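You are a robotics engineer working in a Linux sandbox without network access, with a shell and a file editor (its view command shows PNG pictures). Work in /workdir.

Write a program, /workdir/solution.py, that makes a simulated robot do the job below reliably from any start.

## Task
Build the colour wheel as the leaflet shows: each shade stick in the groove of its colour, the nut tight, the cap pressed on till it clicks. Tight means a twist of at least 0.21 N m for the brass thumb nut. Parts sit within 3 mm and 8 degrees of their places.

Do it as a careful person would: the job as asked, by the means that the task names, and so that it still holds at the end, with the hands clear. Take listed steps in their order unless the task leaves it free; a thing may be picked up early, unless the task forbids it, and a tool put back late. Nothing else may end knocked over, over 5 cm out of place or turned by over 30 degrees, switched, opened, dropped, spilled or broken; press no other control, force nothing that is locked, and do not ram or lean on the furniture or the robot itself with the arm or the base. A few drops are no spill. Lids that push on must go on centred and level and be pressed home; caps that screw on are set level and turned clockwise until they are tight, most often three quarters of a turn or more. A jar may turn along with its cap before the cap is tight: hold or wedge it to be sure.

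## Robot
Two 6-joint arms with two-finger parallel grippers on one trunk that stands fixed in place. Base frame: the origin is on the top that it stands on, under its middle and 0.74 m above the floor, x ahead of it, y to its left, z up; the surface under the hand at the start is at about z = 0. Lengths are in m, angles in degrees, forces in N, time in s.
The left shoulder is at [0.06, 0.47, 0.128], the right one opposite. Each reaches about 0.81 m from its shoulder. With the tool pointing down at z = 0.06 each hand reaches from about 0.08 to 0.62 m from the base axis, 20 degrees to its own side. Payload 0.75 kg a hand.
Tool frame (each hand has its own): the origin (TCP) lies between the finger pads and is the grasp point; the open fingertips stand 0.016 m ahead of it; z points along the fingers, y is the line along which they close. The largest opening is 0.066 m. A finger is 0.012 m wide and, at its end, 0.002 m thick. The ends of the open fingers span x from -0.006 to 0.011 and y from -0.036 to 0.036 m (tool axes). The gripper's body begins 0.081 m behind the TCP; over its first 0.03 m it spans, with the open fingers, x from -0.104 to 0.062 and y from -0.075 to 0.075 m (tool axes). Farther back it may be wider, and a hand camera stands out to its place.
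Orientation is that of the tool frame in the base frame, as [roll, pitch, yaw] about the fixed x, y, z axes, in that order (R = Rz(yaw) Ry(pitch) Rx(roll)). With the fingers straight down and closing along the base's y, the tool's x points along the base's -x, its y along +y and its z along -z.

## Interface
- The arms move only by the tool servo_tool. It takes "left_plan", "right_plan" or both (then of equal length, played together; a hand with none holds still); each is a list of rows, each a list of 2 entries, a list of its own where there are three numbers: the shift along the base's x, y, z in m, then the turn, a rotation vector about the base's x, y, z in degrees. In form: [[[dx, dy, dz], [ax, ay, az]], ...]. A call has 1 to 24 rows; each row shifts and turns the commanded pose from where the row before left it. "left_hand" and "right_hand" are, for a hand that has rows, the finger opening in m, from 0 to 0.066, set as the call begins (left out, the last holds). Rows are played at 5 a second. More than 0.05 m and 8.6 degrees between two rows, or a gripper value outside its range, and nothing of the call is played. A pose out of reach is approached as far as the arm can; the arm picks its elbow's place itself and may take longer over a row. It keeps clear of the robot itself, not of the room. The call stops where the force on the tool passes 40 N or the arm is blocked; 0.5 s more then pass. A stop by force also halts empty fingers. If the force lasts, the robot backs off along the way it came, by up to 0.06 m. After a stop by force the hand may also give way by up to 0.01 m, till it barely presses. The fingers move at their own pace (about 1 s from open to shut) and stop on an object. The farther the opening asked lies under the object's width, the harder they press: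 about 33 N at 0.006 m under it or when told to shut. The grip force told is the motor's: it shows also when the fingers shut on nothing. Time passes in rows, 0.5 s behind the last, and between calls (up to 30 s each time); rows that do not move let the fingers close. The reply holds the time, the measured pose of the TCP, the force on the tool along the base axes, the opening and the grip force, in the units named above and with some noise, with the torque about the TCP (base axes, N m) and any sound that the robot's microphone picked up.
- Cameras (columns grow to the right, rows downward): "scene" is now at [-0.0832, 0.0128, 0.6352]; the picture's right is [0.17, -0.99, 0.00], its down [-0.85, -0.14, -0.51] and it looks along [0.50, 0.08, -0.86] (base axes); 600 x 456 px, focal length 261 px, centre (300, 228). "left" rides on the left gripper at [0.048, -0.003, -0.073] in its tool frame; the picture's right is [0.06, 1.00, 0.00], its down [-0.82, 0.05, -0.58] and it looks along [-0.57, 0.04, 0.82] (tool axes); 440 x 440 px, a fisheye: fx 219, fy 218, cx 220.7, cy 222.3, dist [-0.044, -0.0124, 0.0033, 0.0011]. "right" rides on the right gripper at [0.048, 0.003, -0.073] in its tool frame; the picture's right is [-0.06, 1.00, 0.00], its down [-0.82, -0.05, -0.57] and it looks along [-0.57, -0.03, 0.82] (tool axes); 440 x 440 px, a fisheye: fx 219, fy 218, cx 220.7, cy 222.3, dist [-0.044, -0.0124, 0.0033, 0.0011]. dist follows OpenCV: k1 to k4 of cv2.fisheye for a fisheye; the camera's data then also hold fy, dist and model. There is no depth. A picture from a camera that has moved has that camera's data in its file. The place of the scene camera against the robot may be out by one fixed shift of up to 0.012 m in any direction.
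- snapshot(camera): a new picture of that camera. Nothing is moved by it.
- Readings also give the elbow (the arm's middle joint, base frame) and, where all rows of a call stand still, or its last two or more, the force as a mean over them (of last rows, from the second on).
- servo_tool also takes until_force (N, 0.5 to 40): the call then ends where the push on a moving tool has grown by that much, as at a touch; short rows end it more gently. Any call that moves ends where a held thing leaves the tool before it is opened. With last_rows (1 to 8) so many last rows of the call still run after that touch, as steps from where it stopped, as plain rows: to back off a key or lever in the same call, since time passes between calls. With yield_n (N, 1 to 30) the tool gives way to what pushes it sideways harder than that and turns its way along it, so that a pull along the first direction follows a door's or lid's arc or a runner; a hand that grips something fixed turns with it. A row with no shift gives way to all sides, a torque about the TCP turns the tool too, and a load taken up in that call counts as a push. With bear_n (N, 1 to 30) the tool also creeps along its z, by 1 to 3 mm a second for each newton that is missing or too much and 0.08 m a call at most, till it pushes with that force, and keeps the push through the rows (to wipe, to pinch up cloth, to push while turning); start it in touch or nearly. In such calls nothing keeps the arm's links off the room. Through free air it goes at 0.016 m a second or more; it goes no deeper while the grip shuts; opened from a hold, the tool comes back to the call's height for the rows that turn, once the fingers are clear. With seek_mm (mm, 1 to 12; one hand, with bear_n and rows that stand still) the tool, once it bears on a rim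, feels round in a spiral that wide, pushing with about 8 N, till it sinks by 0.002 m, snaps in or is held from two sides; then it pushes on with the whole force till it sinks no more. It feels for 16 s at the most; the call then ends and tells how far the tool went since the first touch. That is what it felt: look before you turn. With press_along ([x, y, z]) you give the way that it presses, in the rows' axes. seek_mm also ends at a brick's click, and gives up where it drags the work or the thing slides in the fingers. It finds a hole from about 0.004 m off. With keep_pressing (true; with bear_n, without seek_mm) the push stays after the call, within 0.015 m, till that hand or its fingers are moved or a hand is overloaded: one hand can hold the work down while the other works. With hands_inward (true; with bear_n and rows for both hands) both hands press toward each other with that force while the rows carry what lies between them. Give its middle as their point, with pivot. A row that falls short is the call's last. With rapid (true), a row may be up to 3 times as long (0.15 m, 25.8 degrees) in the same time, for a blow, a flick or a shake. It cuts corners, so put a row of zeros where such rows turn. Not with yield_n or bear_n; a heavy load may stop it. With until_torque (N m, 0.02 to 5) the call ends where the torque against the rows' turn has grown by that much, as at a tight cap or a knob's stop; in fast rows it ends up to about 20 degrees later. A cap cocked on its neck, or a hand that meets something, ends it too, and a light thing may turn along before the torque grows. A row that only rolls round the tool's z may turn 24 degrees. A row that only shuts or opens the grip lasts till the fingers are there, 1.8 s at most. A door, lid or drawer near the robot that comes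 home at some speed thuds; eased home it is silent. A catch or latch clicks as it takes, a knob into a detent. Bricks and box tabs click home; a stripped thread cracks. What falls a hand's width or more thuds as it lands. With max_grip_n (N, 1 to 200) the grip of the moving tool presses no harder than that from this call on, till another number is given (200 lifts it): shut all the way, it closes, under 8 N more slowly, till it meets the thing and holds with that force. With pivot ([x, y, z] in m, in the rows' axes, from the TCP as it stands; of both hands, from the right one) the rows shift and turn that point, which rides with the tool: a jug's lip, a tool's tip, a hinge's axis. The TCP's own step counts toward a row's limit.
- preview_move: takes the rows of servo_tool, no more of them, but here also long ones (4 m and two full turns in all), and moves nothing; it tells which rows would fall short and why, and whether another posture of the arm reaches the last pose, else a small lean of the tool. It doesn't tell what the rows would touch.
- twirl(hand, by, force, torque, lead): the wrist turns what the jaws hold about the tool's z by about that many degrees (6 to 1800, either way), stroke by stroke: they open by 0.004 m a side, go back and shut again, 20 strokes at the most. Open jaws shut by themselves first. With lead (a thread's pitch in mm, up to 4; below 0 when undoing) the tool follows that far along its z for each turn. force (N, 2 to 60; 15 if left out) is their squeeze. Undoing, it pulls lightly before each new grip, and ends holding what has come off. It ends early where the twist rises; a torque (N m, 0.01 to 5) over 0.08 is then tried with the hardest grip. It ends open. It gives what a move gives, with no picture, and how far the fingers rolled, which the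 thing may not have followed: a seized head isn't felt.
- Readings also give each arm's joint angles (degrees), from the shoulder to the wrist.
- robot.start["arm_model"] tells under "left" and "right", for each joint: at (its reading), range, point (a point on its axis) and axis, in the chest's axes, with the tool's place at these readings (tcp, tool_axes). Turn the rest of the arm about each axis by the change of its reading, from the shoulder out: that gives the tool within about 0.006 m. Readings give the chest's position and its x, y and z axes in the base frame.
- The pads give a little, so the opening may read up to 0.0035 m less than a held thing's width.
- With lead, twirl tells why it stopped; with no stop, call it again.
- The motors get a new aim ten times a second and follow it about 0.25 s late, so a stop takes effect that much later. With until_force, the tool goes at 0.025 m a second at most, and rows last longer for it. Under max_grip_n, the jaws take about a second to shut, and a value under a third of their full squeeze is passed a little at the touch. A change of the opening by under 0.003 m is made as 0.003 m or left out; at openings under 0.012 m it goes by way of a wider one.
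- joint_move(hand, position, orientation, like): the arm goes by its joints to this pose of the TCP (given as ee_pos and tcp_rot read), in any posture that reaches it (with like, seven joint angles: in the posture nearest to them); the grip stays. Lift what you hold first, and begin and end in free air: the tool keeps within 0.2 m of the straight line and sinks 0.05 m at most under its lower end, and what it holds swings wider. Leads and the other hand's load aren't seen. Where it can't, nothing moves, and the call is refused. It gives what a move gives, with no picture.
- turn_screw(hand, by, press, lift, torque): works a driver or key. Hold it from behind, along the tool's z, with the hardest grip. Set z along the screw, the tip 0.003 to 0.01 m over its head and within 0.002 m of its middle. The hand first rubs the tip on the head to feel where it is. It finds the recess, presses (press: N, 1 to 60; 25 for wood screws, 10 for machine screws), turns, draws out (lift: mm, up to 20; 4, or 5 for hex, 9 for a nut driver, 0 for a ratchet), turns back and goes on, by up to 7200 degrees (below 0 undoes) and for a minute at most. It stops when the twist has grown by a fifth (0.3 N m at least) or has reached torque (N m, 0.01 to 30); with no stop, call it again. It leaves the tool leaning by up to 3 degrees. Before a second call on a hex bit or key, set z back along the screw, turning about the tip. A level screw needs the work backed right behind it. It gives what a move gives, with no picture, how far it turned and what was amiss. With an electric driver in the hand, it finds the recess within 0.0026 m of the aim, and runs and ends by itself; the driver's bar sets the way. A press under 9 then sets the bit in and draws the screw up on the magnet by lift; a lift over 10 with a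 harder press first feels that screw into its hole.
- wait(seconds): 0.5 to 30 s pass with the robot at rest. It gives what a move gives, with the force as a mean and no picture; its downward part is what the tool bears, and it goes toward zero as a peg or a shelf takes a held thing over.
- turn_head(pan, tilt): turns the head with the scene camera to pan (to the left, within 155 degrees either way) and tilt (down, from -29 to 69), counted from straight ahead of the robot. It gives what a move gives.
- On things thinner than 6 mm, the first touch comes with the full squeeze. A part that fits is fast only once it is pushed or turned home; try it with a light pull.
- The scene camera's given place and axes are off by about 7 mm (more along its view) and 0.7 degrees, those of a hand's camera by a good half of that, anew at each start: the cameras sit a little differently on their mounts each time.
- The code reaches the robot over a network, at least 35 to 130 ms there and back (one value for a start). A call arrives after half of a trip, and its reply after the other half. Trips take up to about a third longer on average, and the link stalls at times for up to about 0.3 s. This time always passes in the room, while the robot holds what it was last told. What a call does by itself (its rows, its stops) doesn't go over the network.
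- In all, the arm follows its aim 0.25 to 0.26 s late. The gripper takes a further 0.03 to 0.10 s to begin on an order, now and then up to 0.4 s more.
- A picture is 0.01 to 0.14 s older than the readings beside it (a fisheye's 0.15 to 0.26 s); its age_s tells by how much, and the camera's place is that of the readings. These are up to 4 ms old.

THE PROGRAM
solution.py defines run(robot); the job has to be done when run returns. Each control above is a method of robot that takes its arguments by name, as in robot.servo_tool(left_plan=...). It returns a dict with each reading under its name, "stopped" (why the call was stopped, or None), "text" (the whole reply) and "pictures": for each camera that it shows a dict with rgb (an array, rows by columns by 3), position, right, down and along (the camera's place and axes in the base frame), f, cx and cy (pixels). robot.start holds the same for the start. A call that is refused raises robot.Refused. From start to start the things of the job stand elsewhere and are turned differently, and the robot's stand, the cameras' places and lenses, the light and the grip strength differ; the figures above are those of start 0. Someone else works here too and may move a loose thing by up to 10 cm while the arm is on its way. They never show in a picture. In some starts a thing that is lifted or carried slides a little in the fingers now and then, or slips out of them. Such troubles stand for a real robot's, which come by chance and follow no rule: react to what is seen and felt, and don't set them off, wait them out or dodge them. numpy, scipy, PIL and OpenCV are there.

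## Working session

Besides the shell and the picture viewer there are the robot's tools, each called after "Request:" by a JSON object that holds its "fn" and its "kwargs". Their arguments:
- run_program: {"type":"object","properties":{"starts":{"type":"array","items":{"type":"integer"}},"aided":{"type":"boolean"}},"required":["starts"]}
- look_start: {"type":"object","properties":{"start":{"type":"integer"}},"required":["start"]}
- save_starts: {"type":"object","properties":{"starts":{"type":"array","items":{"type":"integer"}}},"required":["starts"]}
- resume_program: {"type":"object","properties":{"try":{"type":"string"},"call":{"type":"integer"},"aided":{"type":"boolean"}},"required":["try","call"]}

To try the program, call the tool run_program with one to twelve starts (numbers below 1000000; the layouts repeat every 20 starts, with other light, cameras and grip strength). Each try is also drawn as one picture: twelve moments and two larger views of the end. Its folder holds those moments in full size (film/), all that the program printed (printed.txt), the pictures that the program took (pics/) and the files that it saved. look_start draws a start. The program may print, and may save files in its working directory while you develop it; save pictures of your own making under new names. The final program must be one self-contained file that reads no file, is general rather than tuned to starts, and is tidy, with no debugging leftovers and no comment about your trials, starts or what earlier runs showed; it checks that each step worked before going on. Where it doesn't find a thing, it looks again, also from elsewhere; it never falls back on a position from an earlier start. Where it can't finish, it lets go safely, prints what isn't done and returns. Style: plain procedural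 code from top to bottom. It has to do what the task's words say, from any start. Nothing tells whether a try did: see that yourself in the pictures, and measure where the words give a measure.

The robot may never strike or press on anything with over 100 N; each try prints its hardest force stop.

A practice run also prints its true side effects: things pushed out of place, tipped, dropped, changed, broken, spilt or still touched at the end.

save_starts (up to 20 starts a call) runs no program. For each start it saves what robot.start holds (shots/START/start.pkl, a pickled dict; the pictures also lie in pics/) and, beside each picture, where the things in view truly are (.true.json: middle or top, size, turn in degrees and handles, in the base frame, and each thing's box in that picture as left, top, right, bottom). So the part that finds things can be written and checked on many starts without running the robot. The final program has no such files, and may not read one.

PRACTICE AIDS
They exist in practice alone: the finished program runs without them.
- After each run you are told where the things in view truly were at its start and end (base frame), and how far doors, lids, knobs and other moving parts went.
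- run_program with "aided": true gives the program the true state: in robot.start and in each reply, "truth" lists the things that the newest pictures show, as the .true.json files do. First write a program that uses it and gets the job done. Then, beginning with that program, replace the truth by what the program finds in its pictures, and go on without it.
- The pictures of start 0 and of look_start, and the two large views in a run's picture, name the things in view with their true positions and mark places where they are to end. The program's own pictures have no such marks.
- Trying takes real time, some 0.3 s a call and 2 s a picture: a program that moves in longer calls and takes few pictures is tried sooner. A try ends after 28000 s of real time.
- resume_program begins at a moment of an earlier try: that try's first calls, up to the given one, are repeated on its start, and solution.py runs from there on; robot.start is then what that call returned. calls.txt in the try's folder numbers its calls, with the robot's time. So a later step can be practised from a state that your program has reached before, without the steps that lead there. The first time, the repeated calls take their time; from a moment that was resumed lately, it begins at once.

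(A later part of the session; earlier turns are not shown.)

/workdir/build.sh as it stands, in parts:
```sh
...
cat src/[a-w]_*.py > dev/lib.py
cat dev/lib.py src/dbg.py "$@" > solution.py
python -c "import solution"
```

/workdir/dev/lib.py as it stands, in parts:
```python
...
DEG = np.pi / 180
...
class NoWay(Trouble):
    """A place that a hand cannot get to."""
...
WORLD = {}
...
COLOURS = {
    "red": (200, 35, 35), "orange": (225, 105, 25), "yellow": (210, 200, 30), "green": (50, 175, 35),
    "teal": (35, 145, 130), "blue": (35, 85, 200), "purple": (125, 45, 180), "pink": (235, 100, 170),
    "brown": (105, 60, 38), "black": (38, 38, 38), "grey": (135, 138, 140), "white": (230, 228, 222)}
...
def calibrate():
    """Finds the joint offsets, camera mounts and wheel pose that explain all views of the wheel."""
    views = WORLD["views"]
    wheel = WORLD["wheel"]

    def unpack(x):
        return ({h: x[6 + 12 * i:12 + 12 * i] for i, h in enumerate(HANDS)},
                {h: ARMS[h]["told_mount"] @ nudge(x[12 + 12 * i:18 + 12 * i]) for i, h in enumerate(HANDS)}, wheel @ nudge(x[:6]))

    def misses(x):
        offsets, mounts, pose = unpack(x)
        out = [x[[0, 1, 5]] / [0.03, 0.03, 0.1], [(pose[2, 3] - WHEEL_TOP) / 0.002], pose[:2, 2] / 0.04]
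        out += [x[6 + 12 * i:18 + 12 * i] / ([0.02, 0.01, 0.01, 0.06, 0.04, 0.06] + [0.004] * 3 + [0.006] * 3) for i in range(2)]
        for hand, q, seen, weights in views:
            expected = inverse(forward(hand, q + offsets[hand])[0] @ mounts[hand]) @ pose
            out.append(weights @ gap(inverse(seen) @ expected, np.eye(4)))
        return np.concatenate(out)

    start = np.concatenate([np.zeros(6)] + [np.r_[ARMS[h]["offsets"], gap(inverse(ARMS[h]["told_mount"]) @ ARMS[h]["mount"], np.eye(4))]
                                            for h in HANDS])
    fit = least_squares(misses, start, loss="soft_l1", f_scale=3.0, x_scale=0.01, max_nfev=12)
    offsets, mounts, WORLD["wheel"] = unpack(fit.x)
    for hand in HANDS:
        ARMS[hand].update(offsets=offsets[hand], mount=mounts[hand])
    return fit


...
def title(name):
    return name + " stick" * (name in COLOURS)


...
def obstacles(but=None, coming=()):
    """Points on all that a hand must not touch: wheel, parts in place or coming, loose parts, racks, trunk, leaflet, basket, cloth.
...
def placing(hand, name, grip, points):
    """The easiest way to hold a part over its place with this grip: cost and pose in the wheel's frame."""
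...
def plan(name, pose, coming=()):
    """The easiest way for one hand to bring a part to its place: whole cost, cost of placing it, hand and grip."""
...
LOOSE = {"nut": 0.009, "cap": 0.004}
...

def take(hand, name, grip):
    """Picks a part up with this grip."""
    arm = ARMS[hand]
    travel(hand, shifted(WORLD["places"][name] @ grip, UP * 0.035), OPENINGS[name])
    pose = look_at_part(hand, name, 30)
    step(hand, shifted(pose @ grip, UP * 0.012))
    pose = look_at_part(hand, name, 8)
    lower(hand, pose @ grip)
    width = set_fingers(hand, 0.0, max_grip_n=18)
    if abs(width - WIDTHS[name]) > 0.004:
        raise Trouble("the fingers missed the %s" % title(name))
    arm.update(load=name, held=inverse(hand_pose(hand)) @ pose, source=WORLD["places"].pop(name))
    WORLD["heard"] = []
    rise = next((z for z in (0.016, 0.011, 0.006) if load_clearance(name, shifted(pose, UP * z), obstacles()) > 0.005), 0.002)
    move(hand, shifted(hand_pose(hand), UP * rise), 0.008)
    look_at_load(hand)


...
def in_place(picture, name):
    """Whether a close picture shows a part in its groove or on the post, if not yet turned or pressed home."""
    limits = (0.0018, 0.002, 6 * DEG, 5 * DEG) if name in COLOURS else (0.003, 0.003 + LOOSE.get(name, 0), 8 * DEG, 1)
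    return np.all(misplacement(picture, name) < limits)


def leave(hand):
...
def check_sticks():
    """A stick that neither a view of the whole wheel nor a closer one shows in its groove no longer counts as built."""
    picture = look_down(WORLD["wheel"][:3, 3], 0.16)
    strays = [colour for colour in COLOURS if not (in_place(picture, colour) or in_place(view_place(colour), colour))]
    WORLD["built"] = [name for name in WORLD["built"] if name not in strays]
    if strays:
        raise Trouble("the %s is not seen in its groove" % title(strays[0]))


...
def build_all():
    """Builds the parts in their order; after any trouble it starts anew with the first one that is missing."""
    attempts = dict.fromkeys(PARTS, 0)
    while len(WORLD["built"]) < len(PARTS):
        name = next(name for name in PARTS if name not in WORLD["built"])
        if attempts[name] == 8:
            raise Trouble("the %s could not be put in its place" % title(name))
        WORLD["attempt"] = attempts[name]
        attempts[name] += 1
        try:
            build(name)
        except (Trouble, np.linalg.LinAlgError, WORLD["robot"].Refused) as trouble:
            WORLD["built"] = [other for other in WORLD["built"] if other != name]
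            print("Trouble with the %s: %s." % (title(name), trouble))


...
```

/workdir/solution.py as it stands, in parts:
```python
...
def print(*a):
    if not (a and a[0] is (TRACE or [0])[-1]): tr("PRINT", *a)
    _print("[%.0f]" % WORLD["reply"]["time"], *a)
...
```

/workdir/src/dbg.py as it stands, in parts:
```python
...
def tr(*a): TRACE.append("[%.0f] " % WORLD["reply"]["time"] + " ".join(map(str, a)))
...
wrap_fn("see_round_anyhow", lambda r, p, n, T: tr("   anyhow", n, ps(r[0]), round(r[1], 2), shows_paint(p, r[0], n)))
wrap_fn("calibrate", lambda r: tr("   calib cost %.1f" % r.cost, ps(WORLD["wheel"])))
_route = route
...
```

View /tmp/a.png

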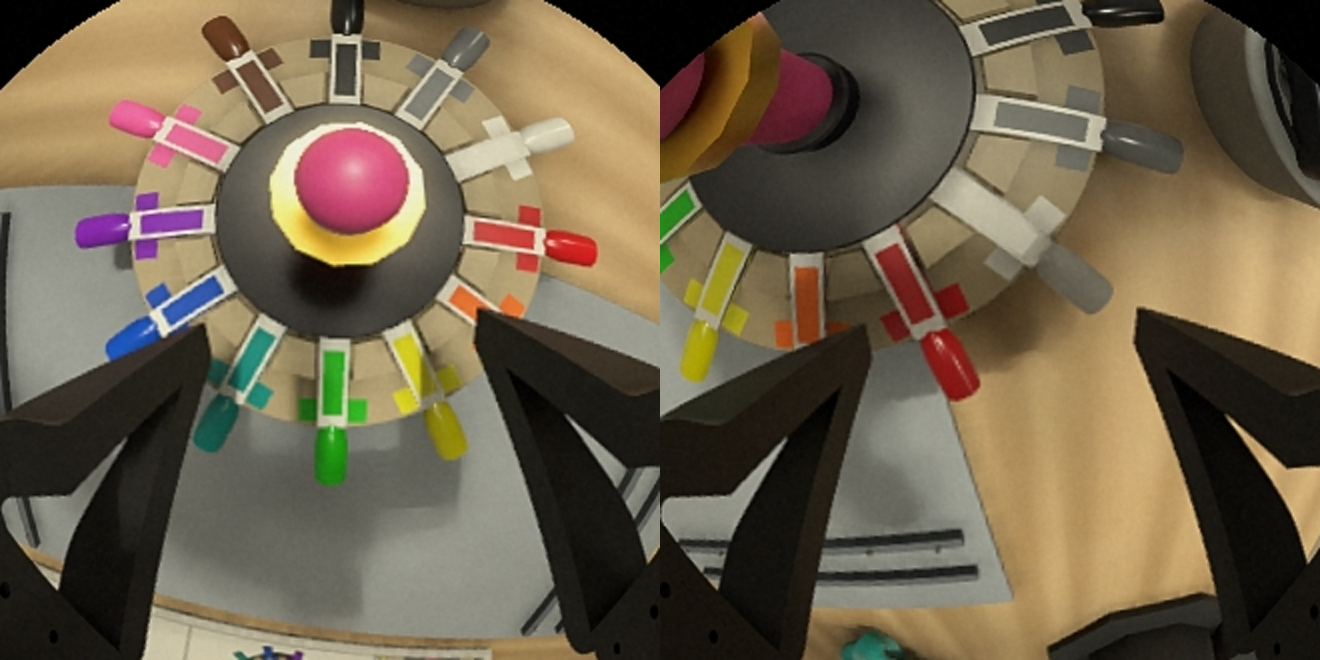

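```bash
cd /workdir; grep -v PLAN runs/073_start637/trace.txt | awk -F'[][]' '$2>=735 && $2<=850' | cut -c1-170 | head -70; echo; grep -v PLAN runs/073_start632/trace.txt | awk -F'[][]' '$2>=612 && $2<=680' | grep -v "wheel \[\|misplaced\|  see [a-z]* .*at .*[0-9]\]$" | cut -c1-170 | head -40
```

```text
[736]    step err [-0.1 -0.5  0.5] [ 0.  -0.1 -0.2] F [ -7.4 -14.9  -6.3]
[739]    step err [-0.4  0.6 -0.7] [0.2 0.  0.1] F [ 7.7 14.   1.7]
[740]    step err [ 0.2  0.1 -0.3] [-0.   0.  -0.2] F [ 0.7  0.2 -5.9]
[742]    step err [-0.   0.3  1.7] [ 0.1 -0.   0.1] F [2.5 5.6 4.8]
[744]    step err [-0.2  0.2  0.5] [0.1 0.1 0. ] F [-3.3 -7.5 -5.1]
[746]    step err [ 0.9 -1.  -1.3] [-0.2 -0.2  0. ] F [ 6.2 10.1  0. ]
[748]    step err [ 0.5 -0.5  0.5] [-0.1 -0.1  0.1] F [-4.9 -8.2 -5.9]
[750]    step err [-0.8  0.1  0.4] [-0.1  0.2 -0. ] F [5.1 9.6 3.6]
[750] look 141 right call 564
[750]    see washer [ 1.6 -0.2 -1.8] [-0.7  0.4 -0. ] at [320.    5.1 137.1] [-1.1  0.2 60.9] share 0.46
[750]    held [ 4.6  0.3 10.7] [179.3  -9.1 179.7] in seat [ 0.9  0.4 30.7] [-0.8  0.3 60.1]
[752]    step err [ 0.5  0.3 -0.2] [ 0.2  0.  -0. ] F [10.3 17.8  3.6]
[754]    step err [ 0.  -0.3  1.2] [-0.2 -0.1  0.1] F [-4.9 -7.3 -6.5]
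[756]    step err [0.4 0.2 1.9] [ 0.1  0.1 -0. ] F [ 7.  10.8  3.3]
[758]    step err [0.1 0.2 0. ] [ 0.1 -0.2  0.1] F [ -8.4 -14.5  -5.4]
[760]    step err [-1.   0.3 -0.9] [0.2 0.3 0. ] F [10.6 17.6  3.7]
[762]    step err [-0.6 -0.3 -5.4] [-0.4  0.6  0. ] F [ 8.8 16.3  3.2]
[764]    step err [-0.5 -0.  -0.8] [-0.1 -0.   0.1] F [1.6 3.4 5.1]
[764] look 142 right call 579
[764]    see washer [ 0.1 -0.4 -0.4] [-0.2 -0.1  0. ] at [319.    3.8 139.8] [-0.4 -0.2 60.9] share 0.44
[764]    held [ 4.7 -0.1 10.8] [179.1  -9.  179.7] in seat [ 0.7  0.1 31.6] [-0.2 -0.2 60. ]
[766]    step err [-0.9 -0.3 -3.4] [-0.3  0.3  0.1] F [ 5.   9.5 15.1]
[768]    step err [-1.1 -0.9 -3.5] [-0.4  0.3  0.1] F [ 4.8  8.8 13.9]
[768] look 143 right call 584
[768]    see washer [11.3  0.3 -1.9] [-0.6  1.4 -0. ] at [324.6  14.9 131.1] [-0.9  0.9 60.8] share 0.35
[768]    held [-6.2  0.2 14.4] [178.5 -10.4 179.7] in seat [ 6.5 11.3 22.7] [-0.7  0.9 60. ]
[770] look 144 right call 586
[770]    see washer None at None share 0.30
[770] PRINT Trouble with the washer: the washer is not in the fingers as it should be.
[780]   travel right [136.3  -0.5  38. ] [178.4  10.4 179.4] err [ 0.1  1.  -1. ] [ 0.1 -0.1 -0.1] F [0.9 2.4 4.6]
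[780] look 145 right call 592
[780]    see washer [-6.6 -0.5  0.6] [1.2 1.1 0. ] at [138.3  -1.5  26.6] [1.1 1.1 0.1] share 0.41
[780]    held [ 0.2 -0.3 12.6] [179.8 -11.5 179.7] in seat [-180.4   -2.1  -81. ] [ 1.2  1.4 -0.7]
[782]    step err [ 0.5 -0.9 -1.1] [-0.3 -0.1  0.1] F [ -1.6 -10.2   3.4]
[783]    fingers 0.033 0.0328 0.2
[790]   travel right [ 240. -340.  230.] [180.   0. 180.] err [-0.5  1.7 -2. ] [-0.1  0.1 -0.1] F [-0.1  1.6 -6.5]
[790] look 146 scene call 599
[796]   travel left [321.3   3.1 173.6] [180.  15. 119.] err [-1.2 -2.8 -3.8] [ 0.3  0.1 -0.1] F [-7.7 13.9 -5.6]
[796] look 147 left call 602
[796]    wheel [ 0.3 -0.  -0.5] [-0.1 -0.   0. ] 150
[796]    see washer [ 0.3  0.1 -0.9] [0.8 0.3 0. ] at [318.9   3.6 106.9] [0.6 0.  0.9] share 0.54
[796]    misplaced washer [inf inf inf inf]
[802]   travel left [150.1 -16.6  68.5] [180.    0.  100.2] err [-0.2  0.2 -1.4] [0.1 0.1 0.1] F [ 0.7 -2.3  3.8]
[802] look 148 left call 605
[802]    anyhow washer [139.5   2.5   2.5] [ 0. -0. -0.] 0.91 True
[802]   INSPECT washer [144.4   1.    6. ] [ 0.3  0.1 -0.1] True
[808]   travel left [139.5   0.5  50.5] [-180.    0.   90.] err [ 0.4 -0.9  1.7] [-0.2  0.1  0.1] F [  2.7 -15.5  -2. ]
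[808] look 149 left call 607
[808]    see washer [-0.2 -0.2 -0.2] [ 0.1 -0.  -0. ] at [139.3   2.3   2.3] [ 0.1 -0.  -0. ] share 0.86
[810]    step err [ 0.2 -1.3  1.8] [ 0.2  0.  -0. ] F [-1.   4.9  1.3]
[810] look 150 left call 610
[810]    see washer [-0.1  0.2 -0.3] [0.  0.1 0. ] at [139.3   2.5   1.9] [0.  0.1 0. ] share 0.84
[812]    step err [-0.3  0.2 -2.4] [ 0.3  0.  -0. ] F [ 1.7 -4.2 10.4]
[814]    step err [-0.4  0.3 -3.6] [ 0.4  0.1 -0.4] F [-0.8  9.3 10.1]
[816]    fingers 0.0 0.0197 15.8
[818] look 151 left call 617
[818]    see washer [ 3.1 -1.9 -1.5] [-0.2  0.1 -0. ] at [142.2   0.2  14.5] [-0.1  0.1 -0.1] share 0.72
[818]    held [ 2.3  0.3 16.6] [-179.6   -0.2   90.2] in seat [-176.6   -0.5  -93.1] [-0.1  0.3 -0.9]
[823]   travel left [319.9   2.1 167.5] [179.8   0.6 151.1] err [0.3 0.9 3.4] [-0.2  0.1 -0. ] F [-11.7  21.1  -7.8]
[823] look 152 left call 620
[823]    see washer [ 0.1 -0.7 -1.1] [-0.7 -0.3  0. ] at [318.6   2.4 146.4] [-1.  -0.6 60.9] share 0.55
[823]    held [ 2.2  0.4 16.5] [179.6   0.1  90.2] in seat [-0.1 -0.8 39.1] [-0.7 -0.5 60. ]
[823]    wheel [ 0.1  0.7 -0.6] [-0.   0.1  0. ] 105
[823] look 153 left call 621
[823]    see washer [ 0.  -0.5 -1. ] [-0.5  0.2 -0. ] at [318.5   2.5 146.5] [-1.5 -0.3 60.9] share 0.57
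[823]    held [ 2.2  0.4 16.6] [179.1  -0.1  90.2] in seat [-0.2 -0.8 39.1] [-1.2 -0.3 60. ]
[826]    step err [-0.5  0.1  3.3] [-0.2  0.1  0. ] F [-3.1  5.   0.7]
[828]    step err [-0.3 -0.   3.2] [-0.3 -0.1 -0. ] F [-9.7 17.6 -5.8]
[830]    step err [0.5 0.4 0.5] [ 0.2 -0.1 -0. ] F [ 12.2 -22.4   5. ]
[830] look 154 left call 628

[617]   travel left [444.  147.6  72.3] [180. -10. 135.] err [ 0.2  0.3 -1.6] [0.1 0.2 0.2] F [-12.1  10.6  -1.1]
[617] look 122 left call 471
[617]    see cover [ 0.  -0.1  0.1] [ 0.1 -0.3 -0. ] at [441.5 150.   12.8] [ 0.1 -0.3 -0. ] share 0.76
[619]    step err [-0.6  0.3 -0.6] [0.2 0.3 0.1] F [ 2.7 -2.2  3.8]
[619] look 123 left call 474
[619]    see cover [ 0.2  0.2 -0.2] [-0.1 -0.4  0. ] at [441.7 150.2  12.6] [-0.1 -0.4  0. ] share 0.78
[621]    step err [ 0.3 -0.2  0.6] [-0.2 -0.3  0.2] F [-3.2  2.1  2.9]
[622]    fingers 0.0 0.027 17.9
[624] look 124 left call 479
[624]    see cover [ 0.5  0.3 -0. ] [-0.3 -0.6  0. ] at [441.2 150.8  28.5] [-0.4 -0.7 -0.1] share 0.77
[624]    held [-0.5  0.4 23.7] [172.4   7.6 134.5] in seat [ 70.2 147.2 -23.6] [-0.3 -0.2  0.3]
[628]    ! stopped in row 7 (left hand): the held thing left the tool; the commanded pose is now the measured one ['stopped in row 7 (left hand): the held thing left the 
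[628] PRINT Trouble with the cover: stopped in row 7 (left hand): the held thing left the tool.
[633]   travel left [240. 340. 230.] [180.   0. 180.] err [ 1.5 -1.   0.7] [-0.   0.1 -0.1] F [ 4.7 -4.2  1.4]
[633] look 125 scene call 484
[639]   travel left [371.4  -0.1 122.4] [180.   15.  123.6] err [3.3 1.2 1.7] [-0.3  0.   0.1] F [-8.7 13.8 -3.9]
[639] look 126 left call 486
[639]    see cover None at None share 0.30
[643]   travel left [240. 340. 230.] [180.   0. 180.] err [ 1.5  0.9 -2. ] [ 0.1 -0.   0.2] F [ 5.  -5.5  2.6]
[643] look 127 scene call 488
[648]   travel left [457.8 148.1  75.5] [-180.     0.   141.1] err [-0.9 -0.1  1.2] [-0.1  0.1  0.3] F [-11.1  10.6  -1.4]
[648] look 128 left call 490
[648]    anyhow cover [435.3 158.5  12.8] [ 0.1 -0.2 -0. ] 0.83 True
[648]   INSPECT cover [442. 162.   8.] [0. 0. 0.] True
[653]   travel left [437.8 156.   72.3] [180. -10. 135.] err [-0.6  0.   0.2] [-0.   0.1  0.1] F [-11.9  11.   -2.5]
[653] look 129 left call 492
[653]    see cover [-0.1  0.1 -0. ] [ 0.2 -0.2 -0. ] at [435.2 158.5  12.8] [ 0.2 -0.2 -0. ] share 0.75
[655]    step err [-0.9 -0.  -0.5] [ 0.1  0.3 -0.1] F [ 2.6 -1.6  4.1]
[655] look 130 left call 495
[655]    see cover [ 0.3  0.  -0.4] [-0.1 -0.6  0. ] at [435.6 158.5  12.4] [-0.1 -0.6  0. ] share 0.82
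[657]    step err [-0.1  0.4  0.4] [ 0.1 -0.1  0.3] F [ 2.2 -2.4  4. ]
[658]    fingers 0.0 0.027 18.0
[660] look 131 left call 500
[660]    see cover [0.1 0.3 0.1] [-0.3 -0.4  0. ] at [435.9 158.2  28.9] [-0.4 -0.7 -0. ] share 0.74
[660]    held [-0.   0.5 24. ] [172.7   7.6 134.2] in seat [ 64.8 154.6 -23.1] [-0.4 -0.2  0.4]
[665]   travel left [240. 340. 230.] [180.   0. 180.] err [ 1.2 -0.4 -0.1] [-0.   0.   0.3] F [ 6.1 -5.5  2.3]
[669]   travel right [368.9  -5.6 139.6] [-180.    15.  -123.2] err [1.7 1.6 1. ] [ 0.4 -0.2  0.2] F [ -9.4 -14.   -4.1]
[669] look 132 right call 504
[669]    see pink [-0.  -0.4  0.4] [-0.8  1.2 -0.6] at [342.4  20.   50.9] [ -1.1   1.4 149. ]
[669]    see grey None at None
```

```bash
cd /workdir; python3 - <<'E'
import re
def sub(f,a,b,n=1):
    s=open(f).read(); assert s.count(a)==n,(f,a,s.count(a)); open(f,'w').write(s.replace(a,b))
sub('src/k_sticks.py','''    """Whether a close picture shows a part in its groove or on the post, if not yet turned or pressed home."""
    limits = (0.0018, 0.002, 6 * DEG, 5 * DEG) if name in COLOURS else (0.003, 0.003 + LOOSE.get(name, 0), 8 * DEG, 1)
''','''    """Whether a close picture shows a part in its groove or on the post, if not yet turned or pressed home.
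    A stick under the cover shows less of its height, but cannot rise either."""
    rise = 0.0045 if "cover" in WORLD["built"] else 0.002
    limits = (0.0018, rise, 6 * DEG, 5 * DEG) if name in COLOURS else (0.003, 0.003 + LOOSE.get(name, 0), 8 * DEG, 1)
''')
sub('src/k_sticks.py','''    take(hand, name, grip)
    return hand, placing(hand, name, grip, obstacles(name))[1]
''','''    take(hand, name, grip)
    hold = placing(hand, name, grip, obstacles(name))[1]
    if hold is None:
        raise NoWay("the %s hand cannot hold the %s over its place" % (hand, title(name)))
    return hand, hold
''')
sub('src/n_main.py','np.linalg.LinAlgError','ValueError',3)
E
cat src/[a-w]_*.py > dev/lib.py
python3 - <<'E'
import re
s=open('/workdir/dev/lib.py').read()
s=re.sub(r'\n{4,}','\n\n\n',s)
s=re.sub(r'(?<!\n\n)\n\n?(# -{20,})',r'\n\n\n\1',s)
s=re.sub(r'\n{4,}','\n\n\n',s).rstrip('\n')+'\n'
open('/workdir/solution.py','w').write(s)
import ast, collections, numpy as np
print(issubclass(np.linalg.LinAlgError, ValueError))
t=ast.parse(s)
loads=collections.Counter(n.id for n in ast.walk(t) if isinstance(n,ast.Name) and isinstance(n.ctx,ast.Load))
tops=[]
for n in t.body:
    if isinstance(n,(ast.FunctionDef,ast.ClassDef)): tops.append(n.name)
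    elif isinstance(n,ast.Assign): tops+= [x.id for tt in n.targets for x in ast.walk(tt) if isinstance(x,ast.Name)]
    elif isinstance(n,(ast.Import,ast.ImportFrom)): tops+=[a.asname or a.name for a in n.names]
print('unused top',[n for n in tops if not loads[n]]); print('dups',[n for n,c in collections.Counter(tops).items() if c>1])
for f in ast.walk(t):
    if isinstance(f,ast.FunctionDef):
        st={x.id for x in ast.walk(f) if isinstance(x,ast.Name) and isinstance(x.ctx,ast.Store)}|{a.arg for a in f.args.args}
        ld={x.id for x in ast.walk(f) if isinstance(x,ast.Name) and isinstance(x.ctx,ast.Load)}
        if st-ld-{'_'}: print('unused local',f.name,st-ld-{'_'})
print(len(s.split('\n')), max(map(len,s.split('\n'))))
E
python3 -c "import solution"; grep -n "open(\|pickle\|truth\|print(\|import " solution.py; grep -n -i "trial\|earlier\|debug\|seen in\| run[s ]" solution.py | head; grep -n "^# ---" solution.py; grep -n "coming" solution.py; grep -c "" solution.py; grep -n "^#" solution.py | grep -v -- "---"
```

```text
True
unused top []
dups []
1993 160
2:import cv2
3:import numpy as np
4:from scipy.ndimage import map_coordinates
5:from scipy.optimize import least_squares
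6:from scipy.spatial import cKDTree
7:from scipy.spatial.transform import Rotation
1848:            print("The nut took a twist of %.2f N m." % max(twists))
1975:            print("Trouble with the %s: %s." % (title(name), trouble))
1984:        print("The wheel is built: the sticks lie in their grooves, the nut is tight and the cap has clicked.")
1986:        print("Stopped: %s. Not done: %s." % (trouble, ", ".join(title(name) for name in PARTS if name not in WORLD["built"]) or "the last check"))
1992:            print("The %s hand is not clear: %s." % (hand, trouble))
175:    """How far each joint trails its aim, through weight and friction, when it runs this way."""
253:    """The way that each joint runs between two postures, 0 for one that stands."""
445:        run = sample(picture["image"], uv[:, None] + (offset[:, None] + np.linspace(-width, width, 9))[..., None] * normal[:, None])
455:    run = tint(sample(picture["image"], uv[:, None] + offsets[None, :, None] * normal[:, None]))
624:    run = np.log(sample(picture["image"], uv[:, None] + offsets[None, :, None] * normal[:, None]).min(2) + 15)
1590:        raise Trouble("the %s is not seen in its place" % title(name))
1780:    """The tool's axes that run most nearly along the post with the TCP this high over the wheel."""
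1927:        raise Trouble("the %s is not seen in its groove" % title(strays[0]))
22:# ---------------------------------------------------------------- geometry
94:# ---------------------------------------------------------------- arms
324:# ---------------------------------------------------------------- cameras
480:# ---------------------------------------------------------------- the wheel and the calibration
599:# ---------------------------------------------------------------- seeing sticks
685:# ---------------------------------------------------------------- seeing round parts
831:# ---------------------------------------------------------------- keeping clear
1025:# ---------------------------------------------------------------- choosing grips
1213:# ---------------------------------------------------------------- finding things on the table
1430:# ---------------------------------------------------------------- handling parts
1674:# ---------------------------------------------------------------- searching
1758:# ---------------------------------------------------------------- the washer, the nut and the cap
1895:# ---------------------------------------------------------------- the job
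894:def obstacles(but=None, coming=()):
895:    """Points on all that a hand must not touch: wheel, parts in place or coming, loose parts, racks, trunk, leaflet, basket, cloth.
899:    wheel += [apply(seat(name), outline(name)) for name in WORLD["built"] + list(coming) if name != but]
1132:def plan(name, pose, coming=()):
1134:    points, best = obstacles(name, coming), (np.inf, np.inf, None, None)
1992
482:# The wheel's frame lies in the middle of its top, x along the red groove; the colours follow clockwise.
601:# A stick's frame lies in the middle of its hole on the labelled face, x towards the nail.
687:# Radius and height of the rims of each round part, from its foot up; its frame lies in the middle of its foot.
695:# Tilts at which a round part may lean or lie, and how much better than upright such a fit has to be.
1029:# Where a round part is gripped: the height on its axis, and how far the fingertips reach past that point.
1031:# Grips on the nail of a stick that lies flat or raised: cost, lean, and how far the fingertips reach below its face.
1351:# Views of the wheel: turn from the shoulder's bearing, distance back, height and lean; the last ones are spares.
1432:# How far above their places the nut and the cap rest before they are turned or pressed home.
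1676:# Places on the mat, from its middle, that the hands look down on when the head does not see a part.
1678:# A line of sight of the hand's camera, in the tool frame, that passes clear of the fingers.
```

```bash
cd /workdir; python3 - <<'E'
import re
def sub(f,a,b,n=1):
    s=open(f).read(); assert s.count(a)==n,(f,a,s.count(a)); open(f,'w').write(s.replace(a,b))
sub('src/g_way.py','def obstacles(but=None, coming=()):','def obstacles(but=None):')
sub('src/g_way.py','parts in place or coming,','parts in place,')
sub('src/g_way.py','WORLD["built"] + list(coming) if','WORLD["built"] if')
sub('src/h_plan.py','def plan(name, pose, coming=()):','def plan(name, pose):')
sub('src/h_plan.py','obstacles(name, coming)','obstacles(name)')
sub('src/d_wheel.py','''mount=mounts[hand])
    return fit
''','''mount=mounts[hand])
''')
sub('src/dbg.py','tr("   calib cost %.1f" % r.cost, ps','tr("   calib", ps')
for f in ('src/c_cam.py','src/e_stick.py'):
    s=open(f).read(); s=re.sub(r'\brun\b','strip',s); open(f,'w').write(s)
E
cat > tidy.sh <<'E'
#!/bin/sh
cd /workdir
cat src/[a-w]_*.py > dev/lib.py
python3 - <<'P'
import re
s=open('/workdir/dev/lib.py').read()
s=re.sub(r'\n+(# -{20,})',r'\n\n\n\1',s)
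open('/workdir/solution.py','w').write(re.sub(r'\n{4,}','\n\n\n',s).rstrip('\n')+'\n')
P
python3 -c "import solution"
E
chmod +x tidy.sh; ./tidy.sh; diff -r backup/src_072 src | grep "^[<>]" | cut -c1-190; md5sum solution.py; cp solution.py backup/solution_074.py; tail -28 solution.py
```

```text
<         run = sample(picture["image"], uv[:, None] + (offset[:, None] + np.linspace(-width, width, 9))[..., None] * normal[:, None])
<         step = run[:, 0] - run[:, -1]
<         share = ((run - run[:, -1:]) * step[:, None]).sum(2) / ((step ** 2).sum(1)[:, None] + 1e-6)
>         strip = sample(picture["image"], uv[:, None] + (offset[:, None] + np.linspace(-width, width, 9))[..., None] * normal[:, None])
>         step = strip[:, 0] - strip[:, -1]
>         share = ((strip - strip[:, -1:]) * step[:, None]).sum(2) / ((step ** 2).sum(1)[:, None] + 1e-6)
<     run = tint(sample(picture["image"], uv[:, None] + offsets[None, :, None] * normal[:, None]))
>     strip = tint(sample(picture["image"], uv[:, None] + offsets[None, :, None] * normal[:, None]))
<     misfit = np.linalg.norm(run[:, :-6] - run[:, 6:] - inside + outside, axis=2) / np.linalg.norm(inside - outside, axis=2)
<     stray = np.linalg.norm((run[:, :-6] - inside)[..., :2], axis=2) + np.linalg.norm((run[:, 6:] - outside)[..., :2], axis=2)
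>     misfit = np.linalg.norm(strip[:, :-6] - strip[:, 6:] - inside + outside, axis=2) / np.linalg.norm(inside - outside, axis=2)
>     stray = np.linalg.norm((strip[:, :-6] - inside)[..., :2], axis=2) + np.linalg.norm((strip[:, 6:] - outside)[..., :2], axis=2)
<     return fit
< wrap_fn("calibrate", lambda r: tr("   calib cost %.1f" % r.cost, ps(WORLD["wheel"])))
> wrap_fn("calibrate", lambda r: tr("   calib", ps(WORLD["wheel"])))
<     run = np.log(sample(picture["image"], uv[:, None] + offsets[None, :, None] * normal[:, None]).min(2) + 15)
<     drop = run[:, :-4] - run[:, 4:]
>     strip = np.log(sample(picture["image"], uv[:, None] + offsets[None, :, None] * normal[:, None]).min(2) + 15)
>     drop = strip[:, :-4] - strip[:, 4:]
< def obstacles(but=None, coming=()):
<     """Points on all that a hand must not touch: wheel, parts in place or coming, loose parts, racks, trunk, leaflet, basket, cloth.
> def obstacles(but=None):
>     """Points on all that a hand must not touch: wheel, parts in place, loose parts, racks, trunk, leaflet, basket, cloth.
<     wheel += [apply(seat(name), outline(name)) for name in WORLD["built"] + list(coming) if name != but]
>     wheel += [apply(seat(name), outline(name)) for name in WORLD["built"] if name != but]
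< def plan(name, pose, coming=()):
> def plan(name, pose):
<     points, best = obstacles(name, coming), (np.inf, np.inf, None, None)
>     points, best = obstacles(name), (np.inf, np.inf, None, None)
<     """Whether a close picture shows a part in its groove or on the post, if not yet turned or pressed home."""
<     limits = (0.0018, 0.002, 6 * DEG, 5 * DEG) if name in COLOURS else (0.003, 0.003 + LOOSE.get(name, 0), 8 * DEG, 1)
>     """Whether a close picture shows a part in its groove or on the post, if not yet turned or pressed home.
>     A stick under the cover shows less of its height, but cannot rise either."""
>     rise = 0.0045 if "cover" in WORLD["built"] else 0.002
>     limits = (0.0018, rise, 6 * DEG, 5 * DEG) if name in COLOURS else (0.003, 0.003 + LOOSE.get(name, 0), 8 * DEG, 1)
<     return hand, placing(hand, name, grip, obstacles(name))[1]
>     hold = placing(hand, name, grip, obstacles(name))[1]
>     if hold is None:
>         raise NoWay("the %s hand cannot hold the %s over its place" % (hand, title(name)))
>     return hand, hold
<         except (Trouble, np.linalg.LinAlgError, WORLD["robot"].Refused) as trouble:
>         except (Trouble, ValueError, WORLD["robot"].Refused) as trouble:
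<     except (Trouble, np.linalg.LinAlgError, robot.Refused) as trouble:
>     except (Trouble, ValueError, robot.Refused) as trouble:
<         except (Trouble, np.linalg.LinAlgError, robot.Refused) as trouble:
>         except (Trouble, ValueError, robot.Refused) as trouble:
21105132074c41fa022e19cee6bb0669  solution.py
    while len(WORLD["built"]) < len(PARTS):
        name = next(name for name in PARTS if name not in WORLD["built"])
        if attempts[name] == 8:
            raise Trouble("the %s could not be put in its place" % title(name))
        WORLD["attempt"] = attempts[name]
        attempts[name] += 1
        try:
            build(name)
        except (Trouble, ValueError, WORLD["robot"].Refused) as trouble:
            WORLD["built"] = [other for other in WORLD["built"] if other != name]
            print("Trouble with the %s: %s." % (title(name), trouble))


def run(robot):
    set_up(robot)
    try:
        get_ready()
        build_all()
        check_sticks()
        print("The wheel is built: the sticks lie in their grooves, the nut is tight and the cap has clicked.")
    except (Trouble, ValueError, robot.Refused) as trouble:
        print("Stopped: %s. Not done: %s." % (trouble, ", ".join(title(name) for name in PARTS if name not in WORLD["built"]) or "the last check"))
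    for hand in HANDS:
        try:
            free_hand(hand)
            park(hand)
        except (Trouble, ValueError, robot.Refused) as trouble:
            print("The %s hand is not clear: %s." % (hand, trouble))
```

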